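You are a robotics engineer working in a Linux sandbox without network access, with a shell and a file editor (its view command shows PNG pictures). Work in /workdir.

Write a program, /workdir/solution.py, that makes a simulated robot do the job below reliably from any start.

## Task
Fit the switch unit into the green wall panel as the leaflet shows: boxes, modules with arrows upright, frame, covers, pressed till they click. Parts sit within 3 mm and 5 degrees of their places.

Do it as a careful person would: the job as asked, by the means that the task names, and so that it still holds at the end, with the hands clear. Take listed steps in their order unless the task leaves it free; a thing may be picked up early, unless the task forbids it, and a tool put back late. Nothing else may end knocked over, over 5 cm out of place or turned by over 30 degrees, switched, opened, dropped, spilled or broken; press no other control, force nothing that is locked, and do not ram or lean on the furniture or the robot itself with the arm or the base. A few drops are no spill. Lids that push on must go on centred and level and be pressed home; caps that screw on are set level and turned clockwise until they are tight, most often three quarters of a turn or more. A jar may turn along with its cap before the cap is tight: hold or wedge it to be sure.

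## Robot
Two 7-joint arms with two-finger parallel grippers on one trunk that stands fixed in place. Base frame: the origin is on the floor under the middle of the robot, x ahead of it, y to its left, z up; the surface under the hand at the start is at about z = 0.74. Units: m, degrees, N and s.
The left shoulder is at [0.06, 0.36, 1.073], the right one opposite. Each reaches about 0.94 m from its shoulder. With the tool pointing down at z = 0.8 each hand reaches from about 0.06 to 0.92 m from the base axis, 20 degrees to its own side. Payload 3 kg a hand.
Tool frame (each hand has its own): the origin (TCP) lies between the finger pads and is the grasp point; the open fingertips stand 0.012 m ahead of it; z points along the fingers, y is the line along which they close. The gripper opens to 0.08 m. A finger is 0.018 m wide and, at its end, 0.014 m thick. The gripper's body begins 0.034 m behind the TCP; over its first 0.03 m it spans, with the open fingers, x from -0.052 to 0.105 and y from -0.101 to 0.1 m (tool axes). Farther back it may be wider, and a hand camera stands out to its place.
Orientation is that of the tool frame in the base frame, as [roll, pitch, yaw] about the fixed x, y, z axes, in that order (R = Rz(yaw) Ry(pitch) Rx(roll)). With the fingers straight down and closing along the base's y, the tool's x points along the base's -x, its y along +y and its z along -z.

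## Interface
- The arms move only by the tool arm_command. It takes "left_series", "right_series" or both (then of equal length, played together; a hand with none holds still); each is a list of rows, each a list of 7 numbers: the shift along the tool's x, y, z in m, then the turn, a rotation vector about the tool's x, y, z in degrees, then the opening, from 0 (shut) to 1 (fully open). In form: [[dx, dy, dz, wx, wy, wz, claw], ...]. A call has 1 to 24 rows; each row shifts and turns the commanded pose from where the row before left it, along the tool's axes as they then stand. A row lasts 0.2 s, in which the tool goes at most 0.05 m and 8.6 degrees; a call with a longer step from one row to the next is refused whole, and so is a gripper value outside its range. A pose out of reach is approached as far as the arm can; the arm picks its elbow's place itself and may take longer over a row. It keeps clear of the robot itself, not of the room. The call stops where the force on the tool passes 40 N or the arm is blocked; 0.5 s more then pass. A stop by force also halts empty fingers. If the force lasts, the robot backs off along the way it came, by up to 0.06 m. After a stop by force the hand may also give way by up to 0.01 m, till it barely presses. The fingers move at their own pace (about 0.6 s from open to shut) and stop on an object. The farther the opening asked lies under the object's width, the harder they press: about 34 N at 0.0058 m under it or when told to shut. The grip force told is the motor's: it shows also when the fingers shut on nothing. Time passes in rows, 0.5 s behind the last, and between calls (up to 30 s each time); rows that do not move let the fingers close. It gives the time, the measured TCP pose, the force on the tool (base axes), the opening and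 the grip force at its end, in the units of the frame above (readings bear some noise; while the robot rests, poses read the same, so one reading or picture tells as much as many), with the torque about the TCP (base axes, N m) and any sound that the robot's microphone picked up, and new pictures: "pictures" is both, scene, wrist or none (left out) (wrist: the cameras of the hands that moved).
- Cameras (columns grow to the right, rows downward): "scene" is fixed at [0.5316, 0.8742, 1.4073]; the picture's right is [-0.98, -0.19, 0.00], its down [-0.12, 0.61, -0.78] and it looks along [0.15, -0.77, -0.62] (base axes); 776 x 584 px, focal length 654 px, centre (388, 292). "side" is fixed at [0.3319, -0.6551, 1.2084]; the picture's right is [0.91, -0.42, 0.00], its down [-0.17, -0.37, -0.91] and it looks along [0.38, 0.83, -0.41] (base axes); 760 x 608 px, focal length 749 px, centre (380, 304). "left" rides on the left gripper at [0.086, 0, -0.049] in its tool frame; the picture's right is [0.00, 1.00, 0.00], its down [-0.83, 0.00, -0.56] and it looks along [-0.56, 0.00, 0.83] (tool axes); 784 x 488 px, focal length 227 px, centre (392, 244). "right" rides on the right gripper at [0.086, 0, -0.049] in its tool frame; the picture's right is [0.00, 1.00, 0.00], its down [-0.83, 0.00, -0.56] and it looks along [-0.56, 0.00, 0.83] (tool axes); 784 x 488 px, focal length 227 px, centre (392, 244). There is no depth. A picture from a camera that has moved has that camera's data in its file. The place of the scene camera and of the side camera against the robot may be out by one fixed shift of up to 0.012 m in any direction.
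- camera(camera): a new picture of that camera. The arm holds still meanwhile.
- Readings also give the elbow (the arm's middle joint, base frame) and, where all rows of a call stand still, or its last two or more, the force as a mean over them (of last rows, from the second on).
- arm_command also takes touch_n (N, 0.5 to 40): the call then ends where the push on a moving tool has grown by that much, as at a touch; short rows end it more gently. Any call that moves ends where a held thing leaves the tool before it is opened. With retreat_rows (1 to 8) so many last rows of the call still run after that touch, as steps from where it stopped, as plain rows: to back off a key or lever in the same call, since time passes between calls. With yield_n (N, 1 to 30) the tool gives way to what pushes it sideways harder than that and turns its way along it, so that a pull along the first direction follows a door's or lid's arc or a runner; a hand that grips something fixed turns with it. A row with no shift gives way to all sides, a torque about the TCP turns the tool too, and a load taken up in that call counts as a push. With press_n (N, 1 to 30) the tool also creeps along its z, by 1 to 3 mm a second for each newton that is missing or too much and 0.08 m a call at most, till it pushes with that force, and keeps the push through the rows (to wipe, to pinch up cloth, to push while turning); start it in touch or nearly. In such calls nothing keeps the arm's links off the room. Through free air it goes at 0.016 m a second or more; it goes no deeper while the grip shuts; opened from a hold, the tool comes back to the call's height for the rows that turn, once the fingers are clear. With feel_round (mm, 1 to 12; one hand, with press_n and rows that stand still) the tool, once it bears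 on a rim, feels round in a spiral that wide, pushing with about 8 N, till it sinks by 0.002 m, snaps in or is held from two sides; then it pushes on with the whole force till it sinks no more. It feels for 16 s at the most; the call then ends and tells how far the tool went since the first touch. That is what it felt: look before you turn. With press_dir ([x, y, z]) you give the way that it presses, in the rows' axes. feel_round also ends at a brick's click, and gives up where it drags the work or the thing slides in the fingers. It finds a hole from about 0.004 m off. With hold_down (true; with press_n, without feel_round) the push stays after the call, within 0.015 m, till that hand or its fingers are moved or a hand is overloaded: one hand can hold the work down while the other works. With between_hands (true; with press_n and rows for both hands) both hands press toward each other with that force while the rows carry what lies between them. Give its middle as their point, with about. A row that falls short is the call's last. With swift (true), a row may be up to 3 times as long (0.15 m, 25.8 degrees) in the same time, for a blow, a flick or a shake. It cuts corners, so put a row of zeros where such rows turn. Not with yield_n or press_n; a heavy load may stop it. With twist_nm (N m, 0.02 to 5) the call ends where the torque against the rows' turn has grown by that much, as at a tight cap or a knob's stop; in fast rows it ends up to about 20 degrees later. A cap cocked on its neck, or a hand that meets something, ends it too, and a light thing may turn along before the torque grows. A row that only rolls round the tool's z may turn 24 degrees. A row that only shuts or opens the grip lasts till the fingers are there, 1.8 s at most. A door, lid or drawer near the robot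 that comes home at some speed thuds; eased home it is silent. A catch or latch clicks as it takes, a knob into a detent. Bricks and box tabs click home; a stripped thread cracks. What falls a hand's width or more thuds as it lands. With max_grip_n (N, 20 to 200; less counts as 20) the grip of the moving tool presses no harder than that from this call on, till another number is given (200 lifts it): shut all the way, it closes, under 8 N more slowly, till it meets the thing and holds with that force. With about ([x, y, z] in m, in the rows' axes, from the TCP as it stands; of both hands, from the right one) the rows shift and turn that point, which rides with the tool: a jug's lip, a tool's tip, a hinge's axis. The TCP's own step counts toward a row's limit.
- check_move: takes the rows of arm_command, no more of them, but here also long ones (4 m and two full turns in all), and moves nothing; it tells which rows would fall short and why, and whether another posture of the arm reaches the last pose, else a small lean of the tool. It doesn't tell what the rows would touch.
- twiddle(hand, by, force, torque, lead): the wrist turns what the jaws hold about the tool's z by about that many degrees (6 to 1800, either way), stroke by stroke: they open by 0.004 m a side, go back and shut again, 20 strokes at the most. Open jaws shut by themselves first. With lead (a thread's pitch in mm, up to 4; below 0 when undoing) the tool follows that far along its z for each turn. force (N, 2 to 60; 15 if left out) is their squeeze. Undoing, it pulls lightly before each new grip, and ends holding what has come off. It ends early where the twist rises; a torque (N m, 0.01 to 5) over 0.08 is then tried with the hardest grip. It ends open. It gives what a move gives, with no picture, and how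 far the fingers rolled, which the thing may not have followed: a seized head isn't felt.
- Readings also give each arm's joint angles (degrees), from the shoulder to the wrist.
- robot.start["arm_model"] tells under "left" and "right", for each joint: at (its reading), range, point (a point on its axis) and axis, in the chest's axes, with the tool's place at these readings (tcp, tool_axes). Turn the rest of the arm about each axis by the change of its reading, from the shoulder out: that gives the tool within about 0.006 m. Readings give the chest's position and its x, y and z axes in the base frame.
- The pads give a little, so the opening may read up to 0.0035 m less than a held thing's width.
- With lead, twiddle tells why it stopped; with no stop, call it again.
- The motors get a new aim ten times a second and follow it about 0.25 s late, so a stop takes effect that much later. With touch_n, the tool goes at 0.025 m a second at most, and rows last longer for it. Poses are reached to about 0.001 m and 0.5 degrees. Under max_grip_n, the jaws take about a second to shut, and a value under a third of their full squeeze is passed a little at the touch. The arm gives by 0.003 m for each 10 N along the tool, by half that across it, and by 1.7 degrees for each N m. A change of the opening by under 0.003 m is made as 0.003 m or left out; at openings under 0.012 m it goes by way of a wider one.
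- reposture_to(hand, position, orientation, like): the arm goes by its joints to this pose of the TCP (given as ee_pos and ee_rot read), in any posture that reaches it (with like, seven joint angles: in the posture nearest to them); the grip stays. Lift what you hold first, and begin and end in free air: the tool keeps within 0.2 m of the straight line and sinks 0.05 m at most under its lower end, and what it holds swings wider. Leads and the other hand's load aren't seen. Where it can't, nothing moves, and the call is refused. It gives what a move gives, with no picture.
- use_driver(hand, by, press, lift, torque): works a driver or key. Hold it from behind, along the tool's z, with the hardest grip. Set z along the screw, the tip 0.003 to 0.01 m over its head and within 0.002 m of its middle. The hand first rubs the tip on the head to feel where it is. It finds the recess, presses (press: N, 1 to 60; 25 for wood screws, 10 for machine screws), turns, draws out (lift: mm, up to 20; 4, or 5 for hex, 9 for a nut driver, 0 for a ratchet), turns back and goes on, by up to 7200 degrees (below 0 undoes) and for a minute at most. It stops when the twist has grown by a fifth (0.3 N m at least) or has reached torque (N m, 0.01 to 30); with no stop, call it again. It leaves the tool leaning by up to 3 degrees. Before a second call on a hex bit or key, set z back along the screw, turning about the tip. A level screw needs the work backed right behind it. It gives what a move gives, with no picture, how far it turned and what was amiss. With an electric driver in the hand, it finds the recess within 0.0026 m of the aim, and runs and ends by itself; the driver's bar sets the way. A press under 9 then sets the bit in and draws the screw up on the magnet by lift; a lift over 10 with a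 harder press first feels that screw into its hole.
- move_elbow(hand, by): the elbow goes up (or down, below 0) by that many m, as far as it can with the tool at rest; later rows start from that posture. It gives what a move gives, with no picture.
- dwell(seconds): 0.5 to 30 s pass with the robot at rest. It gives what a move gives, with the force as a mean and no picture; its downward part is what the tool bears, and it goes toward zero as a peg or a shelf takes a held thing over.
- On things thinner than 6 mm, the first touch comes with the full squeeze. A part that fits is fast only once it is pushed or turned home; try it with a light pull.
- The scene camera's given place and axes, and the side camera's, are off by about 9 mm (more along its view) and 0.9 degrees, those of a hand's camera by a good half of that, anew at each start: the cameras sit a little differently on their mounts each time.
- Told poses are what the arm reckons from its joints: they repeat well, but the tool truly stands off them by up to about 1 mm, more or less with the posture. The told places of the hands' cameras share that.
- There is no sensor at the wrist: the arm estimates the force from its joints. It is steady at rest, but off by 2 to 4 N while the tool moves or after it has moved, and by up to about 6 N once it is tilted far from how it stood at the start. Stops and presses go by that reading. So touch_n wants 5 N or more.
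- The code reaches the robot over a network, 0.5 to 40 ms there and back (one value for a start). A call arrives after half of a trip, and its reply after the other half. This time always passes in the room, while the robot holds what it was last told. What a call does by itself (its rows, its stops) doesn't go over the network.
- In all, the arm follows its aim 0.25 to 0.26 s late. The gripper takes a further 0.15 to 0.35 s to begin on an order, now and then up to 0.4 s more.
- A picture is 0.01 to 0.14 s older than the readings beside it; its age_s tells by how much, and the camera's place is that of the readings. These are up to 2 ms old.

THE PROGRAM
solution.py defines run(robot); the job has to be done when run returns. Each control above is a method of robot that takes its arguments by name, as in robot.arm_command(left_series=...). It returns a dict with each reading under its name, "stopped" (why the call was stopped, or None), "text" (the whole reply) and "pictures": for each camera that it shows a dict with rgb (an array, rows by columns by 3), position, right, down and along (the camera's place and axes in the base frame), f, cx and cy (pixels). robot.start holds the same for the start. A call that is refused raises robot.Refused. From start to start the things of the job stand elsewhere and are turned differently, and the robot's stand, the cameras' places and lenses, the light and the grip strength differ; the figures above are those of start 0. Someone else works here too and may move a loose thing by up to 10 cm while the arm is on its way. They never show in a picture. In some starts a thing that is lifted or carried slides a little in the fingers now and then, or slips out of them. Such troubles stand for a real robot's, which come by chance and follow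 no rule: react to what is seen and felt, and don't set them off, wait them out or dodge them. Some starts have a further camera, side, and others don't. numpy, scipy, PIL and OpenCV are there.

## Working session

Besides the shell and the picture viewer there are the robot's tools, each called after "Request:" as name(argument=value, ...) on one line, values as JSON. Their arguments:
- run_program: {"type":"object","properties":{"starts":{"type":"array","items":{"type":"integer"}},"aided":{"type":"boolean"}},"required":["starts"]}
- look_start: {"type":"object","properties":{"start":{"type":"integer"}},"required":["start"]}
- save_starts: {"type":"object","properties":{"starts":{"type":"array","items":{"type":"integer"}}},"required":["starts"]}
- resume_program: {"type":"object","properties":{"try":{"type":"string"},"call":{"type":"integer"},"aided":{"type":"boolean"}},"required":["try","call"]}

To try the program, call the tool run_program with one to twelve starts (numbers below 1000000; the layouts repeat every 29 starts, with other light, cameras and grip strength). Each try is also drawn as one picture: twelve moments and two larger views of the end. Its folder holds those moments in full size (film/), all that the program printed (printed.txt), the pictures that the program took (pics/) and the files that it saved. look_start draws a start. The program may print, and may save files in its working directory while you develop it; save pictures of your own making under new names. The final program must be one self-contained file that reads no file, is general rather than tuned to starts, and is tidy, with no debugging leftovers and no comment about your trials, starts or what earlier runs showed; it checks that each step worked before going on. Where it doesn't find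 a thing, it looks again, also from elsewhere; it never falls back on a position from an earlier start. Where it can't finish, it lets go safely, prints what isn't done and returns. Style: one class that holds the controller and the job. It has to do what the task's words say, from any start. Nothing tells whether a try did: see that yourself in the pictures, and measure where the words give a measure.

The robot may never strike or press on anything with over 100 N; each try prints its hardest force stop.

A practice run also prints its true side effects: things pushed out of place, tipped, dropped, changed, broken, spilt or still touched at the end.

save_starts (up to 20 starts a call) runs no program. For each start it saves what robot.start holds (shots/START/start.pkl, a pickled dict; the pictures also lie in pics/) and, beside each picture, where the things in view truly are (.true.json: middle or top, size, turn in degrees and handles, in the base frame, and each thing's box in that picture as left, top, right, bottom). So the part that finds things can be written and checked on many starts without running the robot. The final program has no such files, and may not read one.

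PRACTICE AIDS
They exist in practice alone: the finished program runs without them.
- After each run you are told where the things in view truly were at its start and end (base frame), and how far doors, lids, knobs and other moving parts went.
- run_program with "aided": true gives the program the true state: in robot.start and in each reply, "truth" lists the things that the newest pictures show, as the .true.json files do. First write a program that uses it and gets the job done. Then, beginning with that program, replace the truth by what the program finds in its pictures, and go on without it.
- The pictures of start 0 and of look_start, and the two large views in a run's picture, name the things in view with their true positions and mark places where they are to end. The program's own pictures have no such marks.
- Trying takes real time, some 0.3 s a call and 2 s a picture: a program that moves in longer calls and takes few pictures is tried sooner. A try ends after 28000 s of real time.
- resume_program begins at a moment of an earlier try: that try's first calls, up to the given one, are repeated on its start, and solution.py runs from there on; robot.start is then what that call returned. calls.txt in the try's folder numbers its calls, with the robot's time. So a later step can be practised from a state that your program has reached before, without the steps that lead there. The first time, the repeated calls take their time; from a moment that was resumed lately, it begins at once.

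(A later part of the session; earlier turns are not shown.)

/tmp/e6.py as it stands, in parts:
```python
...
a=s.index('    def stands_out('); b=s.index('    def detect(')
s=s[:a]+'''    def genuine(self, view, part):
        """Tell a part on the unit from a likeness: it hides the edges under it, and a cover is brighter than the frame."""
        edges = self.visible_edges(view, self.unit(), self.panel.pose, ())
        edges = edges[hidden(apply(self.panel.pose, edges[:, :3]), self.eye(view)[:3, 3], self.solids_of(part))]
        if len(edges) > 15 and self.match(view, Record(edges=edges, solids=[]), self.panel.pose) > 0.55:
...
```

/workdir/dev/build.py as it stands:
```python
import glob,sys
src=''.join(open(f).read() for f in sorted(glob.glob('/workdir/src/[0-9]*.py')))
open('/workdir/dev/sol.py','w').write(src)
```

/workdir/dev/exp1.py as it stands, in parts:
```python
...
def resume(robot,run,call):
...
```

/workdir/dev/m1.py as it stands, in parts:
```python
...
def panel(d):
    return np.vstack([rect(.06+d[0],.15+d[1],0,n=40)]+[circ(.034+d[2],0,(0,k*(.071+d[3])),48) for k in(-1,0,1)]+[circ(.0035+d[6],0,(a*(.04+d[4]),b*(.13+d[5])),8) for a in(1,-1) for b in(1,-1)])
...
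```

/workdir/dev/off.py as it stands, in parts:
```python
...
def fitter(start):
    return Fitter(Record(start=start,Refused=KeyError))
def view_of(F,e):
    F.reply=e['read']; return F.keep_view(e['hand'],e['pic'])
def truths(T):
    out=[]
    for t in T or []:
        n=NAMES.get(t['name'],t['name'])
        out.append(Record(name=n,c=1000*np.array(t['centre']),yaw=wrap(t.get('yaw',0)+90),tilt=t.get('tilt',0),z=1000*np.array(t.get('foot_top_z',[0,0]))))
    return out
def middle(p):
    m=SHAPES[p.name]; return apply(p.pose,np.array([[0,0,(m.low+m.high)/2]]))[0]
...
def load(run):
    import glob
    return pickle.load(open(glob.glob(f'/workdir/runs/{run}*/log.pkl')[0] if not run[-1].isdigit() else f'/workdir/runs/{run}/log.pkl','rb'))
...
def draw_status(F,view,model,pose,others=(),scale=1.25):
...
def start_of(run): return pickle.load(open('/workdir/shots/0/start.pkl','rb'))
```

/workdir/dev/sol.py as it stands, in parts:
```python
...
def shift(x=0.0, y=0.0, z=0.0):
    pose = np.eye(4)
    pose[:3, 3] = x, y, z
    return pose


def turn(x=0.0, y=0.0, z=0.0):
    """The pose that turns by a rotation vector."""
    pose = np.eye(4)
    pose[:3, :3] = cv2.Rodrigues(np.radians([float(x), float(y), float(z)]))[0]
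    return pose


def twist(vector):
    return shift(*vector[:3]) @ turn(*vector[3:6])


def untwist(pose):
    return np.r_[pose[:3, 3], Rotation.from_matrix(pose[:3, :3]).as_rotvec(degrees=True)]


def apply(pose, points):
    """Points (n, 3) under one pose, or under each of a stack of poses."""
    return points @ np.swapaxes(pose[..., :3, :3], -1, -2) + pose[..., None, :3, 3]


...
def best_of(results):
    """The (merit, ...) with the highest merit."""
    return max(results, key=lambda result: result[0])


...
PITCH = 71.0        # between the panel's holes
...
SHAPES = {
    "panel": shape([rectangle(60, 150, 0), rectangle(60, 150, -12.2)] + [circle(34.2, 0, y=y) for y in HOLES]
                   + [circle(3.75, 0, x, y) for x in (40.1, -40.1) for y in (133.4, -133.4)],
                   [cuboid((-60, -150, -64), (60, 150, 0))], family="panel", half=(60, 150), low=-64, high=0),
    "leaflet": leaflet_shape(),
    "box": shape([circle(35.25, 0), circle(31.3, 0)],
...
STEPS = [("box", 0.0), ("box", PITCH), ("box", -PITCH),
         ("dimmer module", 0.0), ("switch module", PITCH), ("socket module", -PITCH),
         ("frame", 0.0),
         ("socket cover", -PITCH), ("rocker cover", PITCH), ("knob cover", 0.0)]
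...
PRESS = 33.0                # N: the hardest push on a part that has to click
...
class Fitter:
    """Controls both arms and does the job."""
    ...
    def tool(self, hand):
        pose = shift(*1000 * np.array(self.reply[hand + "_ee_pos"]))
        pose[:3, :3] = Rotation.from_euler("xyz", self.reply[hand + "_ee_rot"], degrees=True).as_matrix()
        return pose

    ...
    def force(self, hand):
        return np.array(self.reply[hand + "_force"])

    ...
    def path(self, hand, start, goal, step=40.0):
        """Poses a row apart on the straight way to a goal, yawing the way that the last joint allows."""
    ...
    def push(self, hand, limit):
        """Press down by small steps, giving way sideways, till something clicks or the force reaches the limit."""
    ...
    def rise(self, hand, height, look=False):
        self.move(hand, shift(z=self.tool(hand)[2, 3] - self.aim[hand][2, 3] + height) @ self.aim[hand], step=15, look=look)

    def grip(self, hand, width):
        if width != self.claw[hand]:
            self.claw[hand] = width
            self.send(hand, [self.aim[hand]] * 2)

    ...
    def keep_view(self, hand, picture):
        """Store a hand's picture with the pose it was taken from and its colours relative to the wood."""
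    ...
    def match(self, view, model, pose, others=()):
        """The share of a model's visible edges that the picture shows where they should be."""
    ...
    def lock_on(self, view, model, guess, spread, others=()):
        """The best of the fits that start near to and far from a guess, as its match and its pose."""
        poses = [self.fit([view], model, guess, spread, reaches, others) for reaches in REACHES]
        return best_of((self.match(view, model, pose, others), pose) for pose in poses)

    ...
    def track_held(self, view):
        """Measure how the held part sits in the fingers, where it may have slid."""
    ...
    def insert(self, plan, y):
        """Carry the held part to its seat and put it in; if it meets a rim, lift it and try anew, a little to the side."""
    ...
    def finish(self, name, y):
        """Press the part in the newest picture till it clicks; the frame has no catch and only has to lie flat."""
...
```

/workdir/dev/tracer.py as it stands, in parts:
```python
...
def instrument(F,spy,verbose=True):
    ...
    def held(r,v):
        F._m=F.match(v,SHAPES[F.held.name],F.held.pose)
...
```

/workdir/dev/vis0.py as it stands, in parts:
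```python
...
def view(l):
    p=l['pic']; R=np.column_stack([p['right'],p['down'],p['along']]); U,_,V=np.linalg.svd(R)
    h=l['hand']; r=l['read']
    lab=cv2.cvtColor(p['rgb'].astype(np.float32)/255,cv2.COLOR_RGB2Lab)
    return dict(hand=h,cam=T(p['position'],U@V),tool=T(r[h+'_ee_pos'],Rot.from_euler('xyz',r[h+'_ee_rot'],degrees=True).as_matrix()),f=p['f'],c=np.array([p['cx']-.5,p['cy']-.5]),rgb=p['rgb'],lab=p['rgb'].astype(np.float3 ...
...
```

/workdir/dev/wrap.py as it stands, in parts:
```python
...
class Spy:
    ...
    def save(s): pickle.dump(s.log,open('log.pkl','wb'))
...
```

```bash
cd /workdir/dev && cat > t28.py <<'E'
import pickle,glob,os,sys
from off import *
def varC(F,view,model,g0,grasp,spread,bonus):
    m,pose=F.lock_on(view,model,view.tool@inv(g0),spread); best=(m+bonus,pose)
    for x, z, pitch in sorted(product((0, 5, -5), (0, 5, 10, -5), (0, 10, -10)), key=norm):
        guess = view.tool @ shift(x, 0, z) @ turn(y=pitch) @ inv(grasp)
        best = best_of([best, F.lock_on(view, model, guess, (3, 3, 3, 1, 1, 1))])
        if best[0] > 0.68: break
    return best
V={'C1':((3,3,3,1,1,1),.04),'C2':((1,1,1,.3,.3,.3),.06),'C3':((1,1,1,.3,.3,.3),.1)}
F=fitter(start_of(0)); out=[]
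files=sorted(glob.glob('held/*.pkl'))[int(sys.argv[1])::2]
for f in files:
    for s in pickle.load(open(f,'rb')):
        model=SHAPES[s['name']]; g0=s['grasp']; last={k:g0 for k in V}
        F.held=Record(name=s['name'],model=model,grasp=g0); F.holding=lambda:True
        for e in s['items']:
            F.mount=e['mount']; v=view_of(F,e); r=dict(run=f[5:-4],name=s['name'],call=e['call'],op=v.opening)
            if v.opening<5: continue
            T=[t for t in truths(e['truth']) if t.name==s['name']]
            try: F.track_held(v); r['A']=(F.match(v,model,F.held.pose),untwist(inv(v.tool)@F.held.pose@g0))
            except Trouble: r['A']=(0,np.zeros(6))
            for k,sp in V.items():
                m,pose=varC(F,v,model,g0,last[k],*sp)
                last[k]=inv(pose)@v.tool; r[k]=(F.match(v,model,pose),untwist(inv(v.tool)@pose@g0))
            nom=middle(Record(name=s['name'],pose=v.tool@inv(g0)))
            r['true']=min((v.tool[:3,:3].T@(t.c-nom) for t in T),key=norm) if T else np.full(3,np.nan)
            r['mid']=apply(inv(g0),np.array([[0,0,(model.low+model.high)/2]]))[0]
            out.append(r)
pickle.dump(out,open(f'held_eval{sys.argv[1]}.pkl','wb'))
E
export OMP_NUM_THREADS=1 OPENBLAS_NUM_THREADS=1; time (python3 t28.py 0 & (sleep 2; python3 t28.py 1); wait)
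cat > t29.py <<'E'
import pickle,numpy as np
from sol import *
np.set_printoptions(precision=2,suppress=True,linewidth=200)
R=sum((pickle.load(open(f'held_eval{i}.pkl','rb')) for i in (0,1)),[])
keys=[k for k in R[0] if k[0] in 'ABCD']
for r in R:
    r['err']={k:apply(twist(r[k][1]),r['mid'][None])[0]-r['mid']-r['true'] for k in keys}
for n in sorted({r['name'] for r in R}):
    rs=[r for r in R if r['name']==n and np.isfinite(r['true'][0]) and r['run']!='012_start27']
    print(n,len(rs))
    for k in keys:
        D=np.array([r[k][1] for r in rs]); err=np.array([r['err'][k] for r in rs])
        print('  ',k,'m%.2f'%np.mean([r[k][0] for r in rs]),'rot mean',D.mean(0)[3:],'sd',D.std(0)[3:],'max',abs(D).max(0)[3:],'err',err.std(0),abs(err).max(0))
for r in R:
    if max(norm(r['err'][k]) for k in keys[1:])>3 or max(norm(r[k][1][3:]) for k in keys[1:])>3.5: print(r['run'],r['name'][:6]+r['name'][-3],r['call'],r['true'].round(1),*[f"{k} {r[k][0]:.2f} e{norm(r['err'][k]):.1f} r{norm(r[k][1][3:]):.1f}" for k in keys])
E
python3 t29.py | cut -c1-200 | head -90
```

```text
box 254
   A m0.92 rot mean [-0.06  0.25  0.  ] sd [0.32 0.31 0.  ] max [1.55 1.26 0.  ] err [0.47 0.43 0.65] [1.54 1.67 2.05]
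   C1 m0.92 rot mean [-0.06  0.24  0.  ] sd [0.31 0.3  0.  ] max [1.55 1.26 0.  ] err [0.47 0.43 0.65] [1.48 1.67 2.05]
   C2 m0.91 rot mean [-0.03  0.17  0.  ] sd [0.2 0.2 0. ] max [0.62 1.21 0.  ] err [0.58 0.44 0.7 ] [3.19 1.67 2.78]
   C3 m0.91 rot mean [-0.03  0.16  0.  ] sd [0.2  0.18 0.  ] max [0.62 0.64 0.  ] err [0.58 0.44 0.7 ] [3.19 1.67 2.78]
dimmer module 130
   A m0.86 rot mean [ 0.02  0.44 -0.02] sd [0.22 0.55 0.31] max [0.66 1.74 0.78] err [0.6 0.5 0.6] [2.92 1.44 2.61]
   C1 m0.86 rot mean [ 0.01  0.38 -0.02] sd [0.2  0.51 0.27] max [0.76 1.4  0.65] err [0.58 0.5  0.6 ] [2.97 1.44 2.62]
   C2 m0.85 rot mean [-0.    0.16 -0.02] sd [0.11 0.39 0.18] max [0.39 1.49 0.65] err [0.59 0.5  0.6 ] [3.22 1.37 2.73]
   C3 m0.84 rot mean [-0.   0.1 -0. ] sd [0.11 0.25 0.15] max [0.39 1.11 0.65] err [0.62 0.51 0.6 ] [3.22 1.41 2.73]
frame 81
   A m0.88 rot mean [0.03 0.02 0.01] sd [0.37 0.27 0.2 ] max [1.8  1.13 0.39] err [0.5  0.55 0.54] [1.52 1.72 1.4 ]
   C1 m0.88 rot mean [0.03 0.02 0.01] sd [0.37 0.27 0.19] max [1.8  1.13 0.39] err [0.5  0.55 0.54] [1.52 1.72 1.4 ]
   C2 m0.88 rot mean [0.03 0.02 0.01] sd [0.36 0.25 0.19] max [1.8  1.13 0.37] err [0.5  0.55 0.54] [1.53 1.69 1.4 ]
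   C3 m0.88 rot mean [0.03 0.02 0.01] sd [0.36 0.25 0.19] max [1.8  1.13 0.37] err [0.5  0.55 0.54] [1.53 1.69 1.4 ]
knob cover 141
   A m0.83 rot mean [-0.29  1.14 -0.01] sd [0.7  0.86 0.33] max [1.96 3.2  0.82] err [0.69 0.51 0.61] [2.15 1.52 1.86]
   C1 m0.83 rot mean [-0.16  0.97  0.08] sd [0.51 0.78 0.29] max [1.56 2.84 0.65] err [0.75 0.53 0.65] [2.78 1.63 2.95]
   C2 m0.82 rot mean [-0.14  0.95  0.08] sd [0.59 0.95 0.26] max [1.96 3.2  0.77] err [0.72 0.53 0.66] [2.71 1.83 2.72]
   C3 m0.79 rot mean [-0.09  0.66  0.07] sd [0.5  0.9  0.21] max [1.96 3.2  0.77] err [0.75 0.55 0.67] [2.89 1.83 2.72]
rocker cover 190
   A m0.72 rot mean [-0.08 -0.89 -0.13] sd [0.85 1.91 0.74] max [3.11 7.53 3.24] err [0.7  0.63 0.86] [3.46 1.89 2.63]
   C1 m0.73 rot mean [ 0.1  -0.14  0.03] sd [0.35 0.79 0.23] max [1.06 3.29 0.76] err [0.58 0.56 0.63] [1.88 1.94 2.39]
   C2 m0.71 rot mean [ 0.02  0.02 -0.02] sd [0.17 0.5  0.14] max [0.88 2.63 0.64] err [0.57 0.57 0.65] [1.85 2.   2.57]
   C3 m0.70 rot mean [ 0.03  0.03 -0.02] sd [0.09 0.32 0.07] max [0.61 1.87 0.25] err [0.59 0.56 0.68] [1.85 2.   2.69]
socket cover 132
   A m0.78 rot mean [ 0.35  0.68 -0.21] sd [1.3  3.04 0.62] max [ 5.58 17.2   3.15] err [3.28 0.64 1.49] [22.7   2.36  8.41]
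   C1 m0.78 rot mean [ 0.35  0.68 -0.19] sd [1.29 3.03 0.61] max [ 5.58 17.2   3.15] err [3.28 0.64 1.49] [22.7   2.36  8.41]
   C2 m0.77 rot mean [ 0.35  0.68 -0.17] sd [1.28 3.02 0.59] max [ 5.58 17.2   3.15] err [3.29 0.63 1.49] [22.7   2.36  8.41]
   C3 m0.77 rot mean [ 0.35  0.68 -0.17] sd [1.28 3.02 0.59] max [ 5.58 17.2   3.15] err [3.29 0.63 1.49] [22.7   2.36  8.41]
socket module 130
   A m0.88 rot mean [-0.12  0.52  0.06] sd [1.01 0.4  0.3 ] max [6.14 1.48 1.18] err [0.46 0.5  0.63] [2.32 1.8  2.  ]
   C1 m0.87 rot mean [-0.13  0.47  0.05] sd [1.   0.38 0.26] max [6.14 1.48 1.18] err [0.47 0.5  0.63] [2.36 1.8  2.  ]
   C2 m0.86 rot mean [-0.16  0.22  0.03] sd [0.99 0.26 0.17] max [6.14 1.44 1.18] err [0.51 0.51 0.59] [2.51 1.84 1.84]
   C3 m0.85 rot mean [-0.17  0.18  0.03] sd [0.98 0.17 0.16] max [6.14 0.61 1.18] err [0.51 0.51 0.6 ] [2.51 1.84 1.84]
switch module 136
   A m0.84 rot mean [ 0.05  0.36 -0.01] sd [0.28 0.54 0.28] max [0.79 1.4  0.69] err [0.53 0.52 0.56] [2.53 1.65 1.47]
   C1 m0.84 rot mean [ 0.03  0.31 -0.04] sd [0.24 0.51 0.24] max [0.65 1.33 0.64] err [0.53 0.52 0.56] [2.58 1.65 1.46]
   C2 m0.82 rot mean [-0.    0.09 -0.05] sd [0.14 0.34 0.15] max [0.63 1.4  0.64] err [0.53 0.53 0.54] [2.7  1.76 1.48]
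   C3 m0.82 rot mean [ 0.    0.04 -0.05] sd [0.13 0.21 0.14] max [0.63 1.02 0.64] err [0.56 0.53 0.53] [2.7  1.76 1.4 ]
012_start27 socketv 171 [ 0.3 -0.2  3.2] A 0.64 e2.8 r6.2 C1 0.64 e2.8 r6.2 C2 0.64 e2.8 r6.2 C3 0.64 e2.8 r6.2
012_start27 socketv 172 [ 0.1 -0.8  3.1] A 0.71 e3.9 r6.8 C1 0.71 e3.9 r6.8 C2 0.71 e3.9 r6.8 C3 0.71 e3.9 r6.8
012_start27 socketv 173 [-0.3 -0.4  2.9] A 0.71 e4.1 r6.9 C1 0.71 e4.1 r6.9 C2 0.71 e4.1 r6.9 C3 0.71 e4.1 r6.9
012_start27 socketv 176 [ 0.4 -0.6  3. ] A 0.68 e2.7 r6.9 C1 0.68 e2.7 r6.9 C2 0.68 e2.7 r6.9 C3 0.68 e2.7 r6.9
012_start27 socketv 177 [ 0.1 -0.2  2.8] A 0.66 e8.6 r11.2 C1 0.66 e8.6 r11.2 C2 0.66 e8.6 r11.2 C3 0.66 e8.6 r11.2
012_start27 socketv 178 [ 0.3 -0.8  3.3] A 0.73 e7.3 r17.2 C1 0.73 e7.3 r17.2 C2 0.73 e7.3 r17.2 C3 0.73 e7.3 r17.2
012_start27 socketv 179 [ 0.5 -1.   3. ] A 0.73 e6.6 r17.1 C1 0.73 e6.6 r17.1 C2 0.73 e6.6 r17.1 C3 0.73 e6.6 r17.1
012_start27 socketv 180 [-0.4 -0.5  2.9] A 0.74 e7.2 r17.2 C1 0.74 e7.2 r17.2 C2 0.74 e7.2 r17.2 C3 0.74 e7.2 r17.2
012_start27 socketv 182 [-0.1 -0.5  3.2] A 0.73 e6.3 r16.5 C1 0.73 e6.3 r16.5 C2 0.73 e6.3 r16.5 C3 0.73 e6.3 r16.5
012_start27 socketv 183 [ 0.5 -0.9  3.2] A 0.76 e5.5 r16.5 C1 0.76 e5.5 r16.5 C2 0.76 e5.5 r16.5 C3 0.76 e5.5 r16.5
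012_start27 socketv 184 [-0.3  0.2  3.5] A 0.72 e6.5 r16.5 C1 0.72 e6.5 r16.5 C2 0.72 e6.5 r16.5 C3 0.72 e6.5 r16.5
012_start27 socketv 187 [ 0.1 -0.3  3.6] A 0.72 e7.8 r18.0 C1 0.72 e7.8 r18.0 C2 0.72 e7.8 r18.0 C3 0.72 e7.8 r18.0
012_start27 socketv 188 [ 0.4 -0.3  3.3] A 0.73 e6.5 r18.4 C1 0.73 e6.5 r18.4 C2 0.73 e6.5 r18.4 C3 0.73 e6.5 r18.4
015_start6 knob cv 280 [ 2.4 -1.3  1.5] A 0.84 e2.9 r1.9 C1 0.84 e3.1 r1.4 C2 0.84 e2.9 r1.9 C3 0.76 e3.6 r0.3
015_start6 knob cv 288 [ 2.3 -1.3  0.8] A 0.85 e2.5 r1.9 C1 0.83 e2.7 r1.3 C2 0.85 e2.5 r1.9 C3 0.74 e3.2 r0.3
015_start6 knob cv 295 [ 2.8 -0.6  1.8] A 0.84 e3.0 r2.4 C1 0.84 e3.0 r1.5 C2 0.84 e3.0 r2.4 C3 0.85 e3.0 r1.8
038_start3005 dimmeru 99 [ 1.7  0.7 -1.4] A 0.81 e3.5 r0.8 C1 0.81 e3.5 r0.8 C2 0.79 e3.7 r0.6 C3 0.79 e3.7 r0.6
038_start3005 dimmeru 100 [ 2.2  0.  -1.4] A 0.82 e3.7 r0.9 C1 0.81 e3.8 r0.8 C2 0.80 e3.8 r0.6 C3 0.80 e3.8 r0.6
038_start3005 dimmeru 106 [ 2.3  0.9 -1.9] A 0.80 e4.1 r1.0 C1 0.80 e4.0 r0.8 C2 0.78 e4.4 r0.6 C3 0.78 e4.4 r0.6
042_start4007 socketu 136 [1.5 1.7 3.8] A 0.77 e1.2 r4.8 C1 0.77 e1.2 r4.8 C2 0.77 e1.2 r4.8 C3 0.77 e1.2 r4.8
042_start4007 socketu 137 [1.1 1.9 4. ] A 0.87 e0.8 r5.8 C1 0.87 e0.8 r5.8 C2 0.87 e0.8 r5.8 C3 0.87 e0.8 r5.8
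042_start4007 socketu 138 [1.2 1.5 3. ] A 0.87 e0.9 r6.1 C1 0.87 e0.9 r6.1 C2 0.87 e0.9 r6.1 C3 0.87 e0.9 r6.1
042_start4007 socketu 141 [1.4 1.3 4. ] A 0.87 e1.2 r6.2 C1 0.87 e1.2 r6.2 C2 0.87 e1.2 r6.2 C3 0.87 e1.2 r6.2
011_start12 boxb 48 [-2.9  0.9  3.8] A 0.90 e0.8 r1.9 C1 0.90 e0.8 r1.9 C2 0.67 e4.4 r0.3 C3 0.67 e4.4 r0.3
011_start12 boxb 49 [-2.7  0.3  3.3] A 0.90 e1.0 r2.0 C1 0.90 e1.0 r2.0 C2 0.62 e4.0 r0.2 C3 0.62 e4.0 r0.2
011_start12 boxb 50 [-2.7  0.1  3.6] A 0.91 e1.2 r2.0 C1 0.91 e1.2 r2.0 C2 0.62 e4.1 r0.2 C3 0.62 e4.1 r0.2
015_start27 socketv 192 [ 0.4 -0.3  1. ] A 0.66 e2.3 r5.9 C1 0.66 e2.3 r5.9 C2 0.66 e2.3 r5.9 C3 0.66 e2.3 r5.9
015_start27 socketv 193 [ 0.6 -0.4  1.1] A 0.68 e2.4 r6.2 C1 0.68 e2.4 r6.2 C2 0.68 e2.4 r6.2 C3 0.68 e2.4 r6.2
015_start27 socketv 198 [-0.  -0.1  0.7] A 0.69 e2.9 r6.4 C1 0.69 e2.9 r6.4 C2 0.69 e2.9 r6.4 C3 0.69 e2.9 r6.4
015_start27 socketv 204 [ 0.2 -0.4  1.5] A 0.65 e12.9 r6.0 C1 0.65 e12.9 r6.0 C2 0.65 e12.9 r6.0 C3 0.65 e12.9 r6.0
015_start27 socketv 205 [0.2 0.1 1.7] A 0.66 e8.7 r10.9 C1 0.66 e8.7 r10.9 C2 0.66 e8.7 r10.9 C3 0.66 e8.7 r10.9
015_start27 socketv 206 [ 0.3 -0.2  0.8] A 0.68 e10.6 r18.0 C1 0.68 e10.6 r18.0 C2 0.68 e10.6 r18.0 C3 0.68 e10.6 r18.0
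015_start27 socketv 207 [-0.2 -0.5  1.4] A 0.69 e17.1 r17.9 C1 0.69 e17.1 r17.9 C2 0.69 e17.1 r17.9 C3 0.69 e17.1 r17.9
015_start27 socketv 208 [-0.1 -0.7  0.8] A 0.69 e24.0 r18.0 C1 0.69 e24.0 r18.0 C2 0.69 e24.0 r18.0 C3 0.69 e24.0 r18.0
015_start27 socketv 210 [-0.3 -0.   1.3] A 0.71 e24.1 r17.6 C1 0.71 e24.1 r17.6 C2 0.71 e24.1 r17.6 C3 0.71 e24.1 r17.6
045_start4038 knob cv 322 [-0.6 -0.7  5.2] A 0.83 e0.8 r1.1 C1 0.65 e4.4 r1.0 C2 0.62 e4.3 r0.3 C3 0.62 e4.3 r0.3
real	2m48.021s
user	5m24.739s
sys	0m2.772s
```

```bash
cd /workdir/dev && cat > t30.py <<'E'
from off import *
F=fitter(start_of(0)); ims=[]
for run,calls in (('015_start27',(192,208)),('012_start27',(171,))):
  for s in pickle.load(open(f'held/{run}.pkl','rb')):
    if s['name']!='socket cover': continue
    g0=s['grasp']; model=SHAPES[s['name']]; F.held=Record(name=s['name'],model=model,grasp=g0); F.holding=lambda:True
    for e in s['items']:
        F.mount=e['mount']; v=view_of(F,e); F.track_held(v)
        if e['call'] in calls:
            print(run,e['call'],untwist(g0),[t for t in e['truth'] if t['name']=='socket cover'])
            ims.append(np.hstack([draw_status(F,v,model,pose,scale=3)[230*3:440*3,270*3:520*3] for pose in (F.held.pose,v.tool@inv(g0))]))
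cv2.imwrite('/workdir/view/a.png',cv2.resize(np.vstack(ims),None,fx=.75,fy=.75,interpolation=cv2.INTER_AREA))
E
python3 t30.py; cat ../runs/043_start4029/printed.txt
```

```text
015_start27 192 [   0.      0.      7.18 -175.73    0.     38.96] [{'name': 'socket cover', 'centre': [0.651, -0.02, 0.857], 'size': [0.055, 0.055, 0.019], 'yaw': -93.0, 'tilt': 6, 'foot_top_z': [0.844, 0.869]}]
015_start27 208 [   0.      0.      7.18 -175.73    0.     38.96] [{'name': 'socket cover', 'centre': [0.666, -0.022, 0.851], 'size': [0.055, 0.055, 0.019], 'yaw': -93.0, 'tilt': 12, 'foot_top_z': [0.835, 0.866]}]
012_start27 171 [   0.      0.      5.18 -175.73    0.     38.96] [{'name': 'socket cover', 'centre': [0.654, -0.02, 0.857], 'size': [0.055, 0.055, 0.019], 'yaw': -93.0, 'tilt': 6, 'foot_top_z': [0.845, 0.87]}]
Trying again: the socket cover has slipped out of the fingers.
Trying again: the right hand was stopped: stopped in row 5 (right hand): the held thing left the tool; the commanded pose is now the measured one.
Trying again: the right hand was stopped: stopped in row 5 (right hand): the held thing left the tool; the commanded pose is now the measured one.
```

View /workdir/view/a.png

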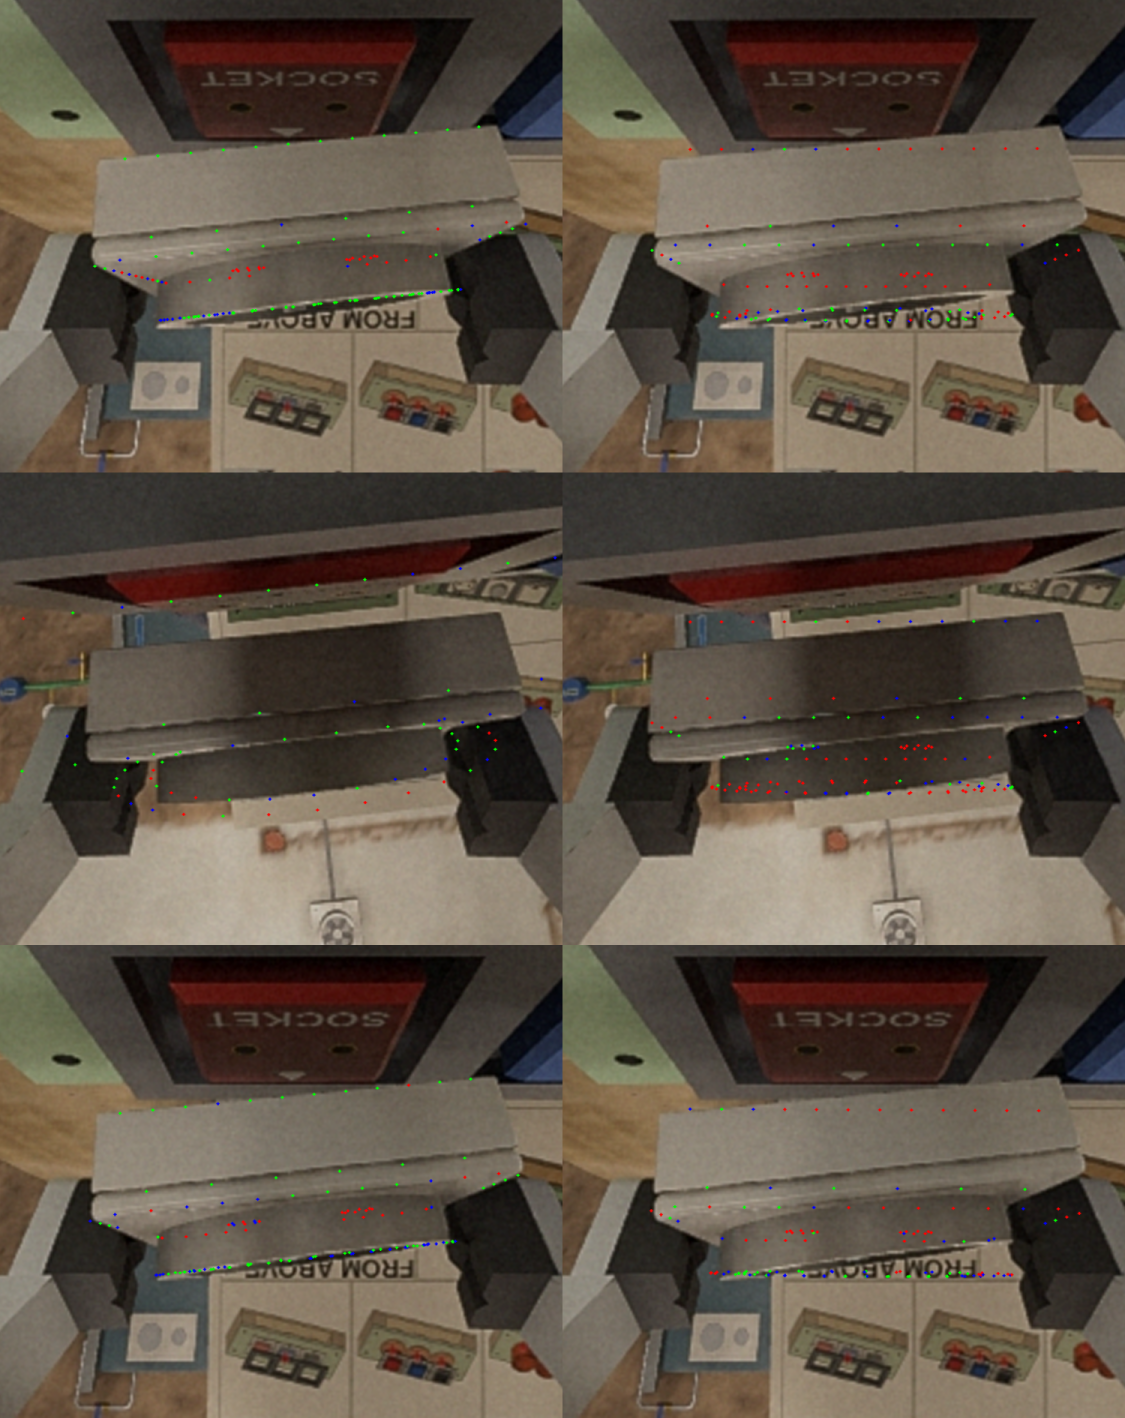

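```bash
cd /workdir/dev && rm held/012_start27.pkl held/015_start27.pkl && python3 - <<'E'
s=open('t28.py').read()
s=s.replace("def varC(F,view,model,g0,grasp,spread,bonus):","def varC(F,view,model,g0,grasp,spread,bonus,enough):").replace("if best[0] > 0.68: break","if best[0] > enough: break")
s=s.replace("V={'C1':((3,3,3,1,1,1),.04),'C2':((1,1,1,.3,.3,.3),.06),'C3':((1,1,1,.3,.3,.3),.1)}","V={'D1':((3,3,3,1,1,1),.04,.73),'D2':((3,3,3,1,1,1),.04,.8),'D3':((3,3,3,.6,.6,.6),.06,.8)}")
open('t28.py','w').write(s)
E
export OMP_NUM_THREADS=1 OPENBLAS_NUM_THREADS=1; time (python3 t28.py 0 & (sleep 2; python3 t28.py 1); wait); python3 t29.py | cut -c1-200 | grep -v "^042_start4007\|^038_start3005" | head -60
```

```text
box 248
   A m0.92 rot mean [-0.06  0.25  0.  ] sd [0.32 0.31 0.  ] max [1.55 1.26 0.  ] err [0.47 0.43 0.65] [1.54 1.67 2.05]
   D1 m0.92 rot mean [-0.06  0.24  0.  ] sd [0.31 0.3  0.  ] max [1.55 1.26 0.  ] err [0.47 0.43 0.65] [1.48 1.67 2.05]
   D2 m0.92 rot mean [-0.06  0.24  0.  ] sd [0.31 0.3  0.  ] max [1.55 1.26 0.  ] err [0.47 0.43 0.65] [1.48 1.67 2.05]
   D3 m0.92 rot mean [-0.06  0.22  0.  ] sd [0.3  0.28 0.  ] max [1.55 1.26 0.  ] err [0.47 0.43 0.66] [1.39 1.67 2.06]
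dimmer module 127
   A m0.87 rot mean [ 0.01  0.43 -0.03] sd [0.22 0.56 0.3 ] max [0.66 1.74 0.78] err [0.6  0.5  0.59] [2.92 1.44 2.61]
   D1 m0.86 rot mean [ 0.01  0.38 -0.03] sd [0.2  0.52 0.26] max [0.76 1.4  0.65] err [0.59 0.5  0.6 ] [2.97 1.44 2.62]
   D2 m0.87 rot mean [ 0.01  0.61 -0.03] sd [0.19 1.38 0.27] max [0.56 8.9  0.65] err [2.15 0.49 0.87] [13.05  1.44  3.96]
   D3 m0.86 rot mean [ 0.01  0.5  -0.01] sd [0.16 1.36 0.22] max [0.49 8.9  0.65] err [2.17 0.5  0.87] [13.05  1.38  3.96]
frame 79
   A m0.88 rot mean [0.03 0.02 0.01] sd [0.37 0.27 0.2 ] max [1.8  1.13 0.39] err [0.5  0.56 0.54] [1.52 1.72 1.4 ]
   D1 m0.88 rot mean [0.03 0.02 0.01] sd [0.37 0.27 0.2 ] max [1.8  1.13 0.39] err [0.5  0.56 0.54] [1.52 1.72 1.4 ]
   D2 m0.88 rot mean [0.03 0.02 0.01] sd [0.37 0.27 0.2 ] max [1.8  1.13 0.39] err [0.5  0.56 0.54] [1.52 1.72 1.4 ]
   D3 m0.88 rot mean [0.03 0.02 0.01] sd [0.37 0.27 0.2 ] max [1.8  1.13 0.39] err [0.5  0.56 0.54] [1.53 1.72 1.4 ]
knob cover 135
   A m0.84 rot mean [-0.23  1.12 -0.02] sd [0.65 0.88 0.33] max [1.84 3.2  0.82] err [0.7  0.52 0.6 ] [2.15 1.52 1.86]
   D1 m0.83 rot mean [-0.12  0.98  0.06] sd [0.47 0.78 0.29] max [1.45 2.84 0.65] err [0.72 0.52 0.6 ] [2.34 1.59 1.78]
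   D2 m0.83 rot mean [-0.12  0.98  0.06] sd [0.47 0.78 0.29] max [1.45 2.84 0.65] err [0.72 0.52 0.6 ] [2.34 1.59 1.78]
   D3 m0.82 rot mean [-0.07  0.83  0.08] sd [0.38 0.79 0.24] max [1.9  3.2  0.66] err [0.76 0.54 0.6 ] [2.66 1.67 1.69]
rocker cover 182
   A m0.72 rot mean [-0.12 -0.84 -0.15] sd [0.84 1.88 0.74] max [3.11 7.53 3.24] err [0.7  0.64 0.85] [3.46 1.89 2.63]
   D1 m0.73 rot mean [ 0.09 -0.1   0.03] sd [0.35 0.78 0.23] max [1.06 3.29 0.76] err [0.59 0.57 0.63] [1.88 1.94 2.39]
   D2 m0.73 rot mean [ 0.09 -0.1   0.03] sd [0.35 0.78 0.23] max [1.06 3.29 0.76] err [0.59 0.57 0.63] [1.88 1.94 2.39]
   D3 m0.72 rot mean [ 0.06 -0.02  0.01] sd [0.21 0.51 0.17] max [0.75 1.44 0.58] err [0.57 0.57 0.66] [1.87 1.91 2.66]
socket cover 120
   A m0.78 rot mean [ 0.01  0.03 -0.05] sd [0.22 0.32 0.23] max [0.69 1.37 0.72] err [0.5  0.57 0.64] [1.49 1.86 1.89]
   D1 m0.78 rot mean [ 0.01  0.02 -0.03] sd [0.21 0.29 0.2 ] max [0.61 1.11 0.56] err [0.5  0.57 0.64] [1.48 1.86 1.89]
   D2 m0.78 rot mean [ 0.01  0.02 -0.03] sd [0.21 0.29 0.2 ] max [0.61 1.11 0.56] err [0.5  0.57 0.64] [1.48 1.86 1.89]
   D3 m0.78 rot mean [ 0.01  0.02 -0.02] sd [0.17 0.24 0.14] max [0.55 0.81 0.39] err [0.5  0.57 0.64] [1.49 1.86 1.94]
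socket module 127
   A m0.88 rot mean [-0.12  0.51  0.07] sd [1.02 0.4  0.29] max [6.14 1.48 1.18] err [0.47 0.5  0.63] [2.32 1.8  2.  ]
   D1 m0.88 rot mean [-0.13  0.47  0.06] sd [1.02 0.38 0.26] max [6.14 1.48 1.18] err [0.48 0.5  0.62] [2.36 1.8  2.  ]
   D2 m0.88 rot mean [-0.13  0.47  0.06] sd [1.02 0.38 0.26] max [6.14 1.48 1.18] err [0.48 0.5  0.62] [2.36 1.8  2.  ]
   D3 m0.87 rot mean [-0.15  0.37  0.04] sd [1.01 0.31 0.21] max [6.14 1.13 1.18] err [0.47 0.51 0.62] [2.43 1.82 2.02]
switch module 133
   A m0.84 rot mean [ 0.05  0.34 -0.02] sd [0.28 0.53 0.28] max [0.79 1.4  0.69] err [0.54 0.52 0.55] [2.53 1.65 1.47]
   D1 m0.84 rot mean [ 0.03  0.3  -0.05] sd [0.24 0.5  0.23] max [0.65 1.33 0.64] err [0.54 0.52 0.55] [2.58 1.65 1.46]
   D2 m0.84 rot mean [ 0.03  0.3  -0.05] sd [0.24 0.5  0.24] max [0.65 1.33 0.64] err [0.54 0.52 0.55] [2.58 1.65 1.46]
   D3 m0.83 rot mean [ 0.02  0.21 -0.06] sd [0.18 0.4  0.19] max [0.62 1.02 0.64] err [0.54 0.53 0.56] [2.7  1.71 1.48]
015_start6 knob cv 268 [ 2.3 -0.9  1.9] A 0.84 e2.8 r1.9 D1 0.83 e2.9 r1.6 D2 0.83 e2.9 r1.6 D3 0.79 e3.2 r1.0
015_start6 knob cv 280 [ 2.4 -1.3  1.5] A 0.84 e2.9 r1.9 D1 0.84 e3.1 r1.4 D2 0.84 e3.1 r1.4 D3 0.81 e3.4 r0.9
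015_start6 knob cv 295 [ 2.8 -0.6  1.8] A 0.84 e3.0 r2.4 D1 0.84 e3.0 r1.5 D2 0.84 e3.0 r1.5 D3 0.80 e3.2 r1.1
041_start4020 dimmeru 93 [ 1.   0.  -1.1] A 0.75 e2.4 r1.1 D1 0.75 e2.4 r1.1 D2 0.84 e12.5 r8.9 D3 0.84 e12.5 r8.9
041_start4020 dimmeru 94 [ 0.7 -0.7 -1. ] A 0.72 e2.9 r1.0 D1 0.73 e2.3 r0.7 D2 0.87 e13.4 r8.9 D3 0.87 e13.4 r8.9
041_start4020 dimmeru 100 [ 0.6 -0.5 -0.9] A 0.80 e1.0 r0.6 D1 0.83 e0.7 r0.8 D2 0.84 e13.6 r8.9 D3 0.84 e13.6 r8.9
real	5m18.299s
user	9m16.049s
sys	0m2.280s
```

```bash
cd /workdir && cat > dev/exp5.py <<'E'
from sol import *
def run(robot):
    F=Fitter(robot); F.claw['left']=0; print(robot.start['text'][:300].replace('\n',' | '))
    send=F.send
    def spy(*a,**k):
        r=send(*a,**k); print(F.reply['time'],F.tool('left')[:3,3].round(1),F.force('left'),[l for l in F.reply['text'].split('\n') if 'heard' in l],F.clicks,r); return r
    F.send=spy
    F.push('left',PRESS); F.rise('left',0); F.grip('left',50); F.rise('left',45,look=True)
E
cat > solution.py <<'E'
import sys; sys.path.insert(0,'/workdir/dev')
from exp5 import run
E
```

```text
(no output)
```

Request:
resume_program(try="runs/044_start4037", call=165)

```text
start 4037: the program ran to its end; ended at 332 s after 14 calls; force stops 0; side effects: none; picture: runs/046_start4037/film.png
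truly, at the start (base frame, m): grey triple frame middle [0.8, 0.15, 0.764], turned -90.0 degrees; orange cavity box middle [0.834, 0.417, 0.775], turned 93.0 degrees; orange cavity box middle [0.621, 0.4, 0.775], turned 29.0 degrees; orange cavity box middle [0.73, 0.367, 0.775], turned -90.0 degrees; black switch module middle [0.527, -0.121, 0.76], turned 50.0 degrees; rocker cover middle [0.73, 0.465, 0.761], turned -90.0 degrees; blue dimmer module middle [0.767, -0.01, 0.772], turned 180.0 degrees; knob cover middle [0.637, -0.183, 0.764], turned -147.0 degrees; red socket module middle [0.532, 0.216, 0.76], turned 72.0 degrees; socket cover middle [0.863, 0.312, 0.758], turned 170.0 degrees; green wall panel middle [0.65, 0.15, 0.784], turned -90.0 degrees; switch kit board middle [0.71, 0.15, 0.75], turned -90.0 degrees
truly, at the end (base frame, m): grey triple frame middle [0.8, 0.15, 0.764], turned -90.0 degrees; orange cavity box middle [0.652, 0.222, 0.794], turned 63.0 degrees; orange cavity box middle [0.651, 0.08, 0.794], turned -1.0 degrees; orange cavity box middle [0.652, 0.151, 0.794], turned -115.0 degrees; black switch module middle [0.652, 0.222, 0.811], turned -90.0 degrees; rocker cover middle [0.73, 0.465, 0.761], turned -90.0 degrees; blue dimmer module middle [0.652, 0.151, 0.811], turned -91.0 degrees; knob cover middle [0.637, -0.183, 0.764], turned -147.0 degrees; red socket module middle [0.651, 0.083, 0.812], turned -90.0 degrees; socket cover middle [0.864, 0.312, 0.758], turned 171.0 degrees; green wall panel middle [0.652, 0.151, 0.784], turned -90.0 degrees; switch kit board middle [0.71, 0.15, 0.75], turned -90.0 degrees; switch unit leaflet middle [1.042, 0.144, 0.873], turned -94.0 degrees
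time: 319.8 | left_ee_pos: [0.6525, 0.0814, 0.8365] | left_ee_rot: [179.8, 20.8, -0.2] | left_force: [0.6, 1.7, 0.2] | left_moment: [-0.14, 0.19, 0.29] | left_opening: 0.0411 | left_grip_force: 31.7 | left_joint angles: [1.8, 50.5, 28.3, 81.5, -13.5, 72.0, -149.2] | left_elbow: [0.3489, 0.3122, 1.2181] | right_ee_pos
320.6 [652.6  81.3 836.2] [-0.7  1.5  3. ] [] 0 None
321.3 [652.9  81.2 835.8] [-3.1  2.5  8. ] [] 0 None
322.1 [653.   81.2 835.7] [-3.1  1.8 12.2] [] 0 None
322.8 [653.2  81.1 835.6] [-5.3  2.8 18.4] [] 0 None
323.6 [653.3  81.  835.4] [-5.3  4.3 22.1] [] 0 None
324.3 [653.3  80.7 835.2] [-4.7  3.2 25.4] [] 0 None
325.1 [653.2  80.6 835.1] [-3.8  2.1 27.1] [] 0 None
325.8 [653.1  80.5 834.9] [-3.7  1.8 27.1] [] 0 None
326.6 [653.1  80.4 834.8] [-4.5  2.4 29.3] [] 0 None
327.3 [653.1  80.5 834.8] [-3.1  0.8 30.7] [] 0 None
328.1 [653.1  80.5 834.8] [-4.   1.4 32.9] [] 0 None
329.1 [649.5  82.8 835.5] [ 1.4 -0.3  0.6] [] 0 None
330.2 [649.7  83.1 835.2] [-0.1  1.2  2.5] [] 0 None
331.8 [649.1  83.1 880. ] [0.2 0.4 1.3] [] 0 None
```

```bash
cd /workdir && cat > dev/exp5.py <<'E'
import contextlib, traceback
from sol import *
from exp1 import resume
from wrap import Spy
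from tracer import instrument
def run(robot):
    spy=Spy(robot); F=resume(spy,'045_start4037',159); spy.fitter=F; instrument(F,spy); out=open('trace.txt','w',buffering=1)
    F.held=None; F.claw['left']=50
    F.keep_view(F.hand,robot.start['pictures'][F.hand]); f=F.in_seat
    def in_seat(*a):
        r=f(*a); print([(t['name'][:8],t['centre'],t['yaw'],t['tilt']) for t in spy.truth or [] if 'module' in t['name'] or 'panel' in t['name']]); return r
    F.in_seat=in_seat
    with contextlib.redirect_stdout(out):
        try:
            print([(p.name,untwist(inv(F.panel.pose)@p.pose)) for p in F.fitted])
            F.todo=list(STEPS[5:]); F.finish('socket module',-PITCH)
        except Exception: traceback.print_exc(file=out)
    spy.save()
E
cat solution.py
```

```text
import sys; sys.path.insert(0,'/workdir/dev')
from exp5 import run
```

Request:
resume_program(try="runs/044_start4037", call=179, aided=true)

```text
start 4037: the program ran to its end; ended at 341 s after 8 calls; force stops 0; side effects: none; picture: runs/047_start4037/film.png
truly, at the start (base frame, m): grey triple frame middle [0.8, 0.15, 0.764], turned -90.0 degrees; orange cavity box middle [0.834, 0.417, 0.775], turned 93.0 degrees; orange cavity box middle [0.621, 0.4, 0.775], turned 29.0 degrees; orange cavity box middle [0.73, 0.367, 0.775], turned -90.0 degrees; black switch module middle [0.527, -0.121, 0.76], turned 50.0 degrees; rocker cover middle [0.73, 0.465, 0.761], turned -90.0 degrees; blue dimmer module middle [0.767, -0.01, 0.772], turned 180.0 degrees; knob cover middle [0.637, -0.183, 0.764], turned -147.0 degrees; red socket module middle [0.532, 0.216, 0.76], turned 72.0 degrees; socket cover middle [0.863, 0.312, 0.758], turned 170.0 degrees; green wall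 panel middle [0.65, 0.15, 0.784], turned -90.0 degrees; switch kit board middle [0.71, 0.15, 0.75], turned -90.0 degrees
truly, at the end (base frame, m): grey triple frame middle [0.8, 0.15, 0.764], turned -90.0 degrees; orange cavity box middle [0.652, 0.222, 0.794], turned 63.0 degrees; black switch module middle [0.652, 0.222, 0.811], turned -90.0 degrees; rocker cover middle [0.73, 0.465, 0.761], turned -90.0 degrees; blue dimmer module middle [0.652, 0.151, 0.811], turned -91.0 degrees; knob cover middle [0.637, -0.183, 0.764], turned -147.0 degrees; red socket module middle [0.651, 0.08, 0.811], turned -92.0 degrees; socket cover middle [0.864, 0.312, 0.758], turned 171.0 degrees; green wall panel middle [0.652, 0.151, 0.784], turned -90.0 degrees; switch kit board middle [0.71, 0.15, 0.75], turned -90.0 degrees; switch unit leaflet middle [1.042, 0.144, 0.873], turned -94.0 degrees
```

```bash
cd /workdir && cp dev/final_v2.py solution.py && cut -c1-330 runs/047_start4037/trace.txt; cat runs/047_start4037/calls.txt | tail -9
```

```text
[('box', array([-0.01, -0.24,  0.8 ,  0.  , -0.  ,  0.  ])), ('box', array([ 0.08, 70.98,  0.8 ,  0.  ,  0.  ,  0.  ])), ('box', array([ -0.34, -71.35,   0.8 ,   0.  ,  -0.  ,  -0.  ])), ('dimmer module', array([-0.08, -0.92,  2.2 ,  0.  ,  0.  , -0.24])), ('switch module', array([-0.67, 70.77,  2.2 ,  0.  , -0.  ,  0.44]))]
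[0 332s]   seat socket module ('-2.05 1.52 0.43 0.60 0.11 0.29', 0.83)
[('black sw', [0.652, 0.222, 0.811], -90.0, 0), ('blue dim', [0.652, 0.151, 0.811], -91.0, 0), ('red sock', [0.651, 0.083, 0.812], -90.0, 0), ('green wa', [0.652, 0.151, 0.784], -90.0, 0)]
      call 3 t 336.5 | stopped in row 3 (left hand): the force on the tool changed by as much as was asked; the commanded pose now li []
[3 336s]    feel miss 12.8 0.29 0.21 12.82 F [-1.1 -0.1 -1.5]
      call 7 t 339.5 |  ['heard: snap']
[7 340s]    push 1 F [-5.8  4.7 18.7] z 843.1
[8 341s]   seat socket module ('-1.11 -1.00 -1.28 0.41 0.11 -1.62', 0.85)
[('black sw', [0.652, 0.222, 0.811], -90.0, 0), ('blue dim', [0.652, 0.151, 0.811], -91.0, 0), ('red sock', [0.651, 0.08, 0.811], -92.0, 0), ('green wa', [0.652, 0.151, 0.784], -90.0, 0)]
179 331.7 s arm_command
180 333.7 s arm_command
181 335.3 s arm_command
182 336.5 s arm_command
183 337.2 s arm_command
184 338.0 s arm_command
185 338.7 s arm_command
186 339.5 s arm_command
187 341.0 s arm_command
```

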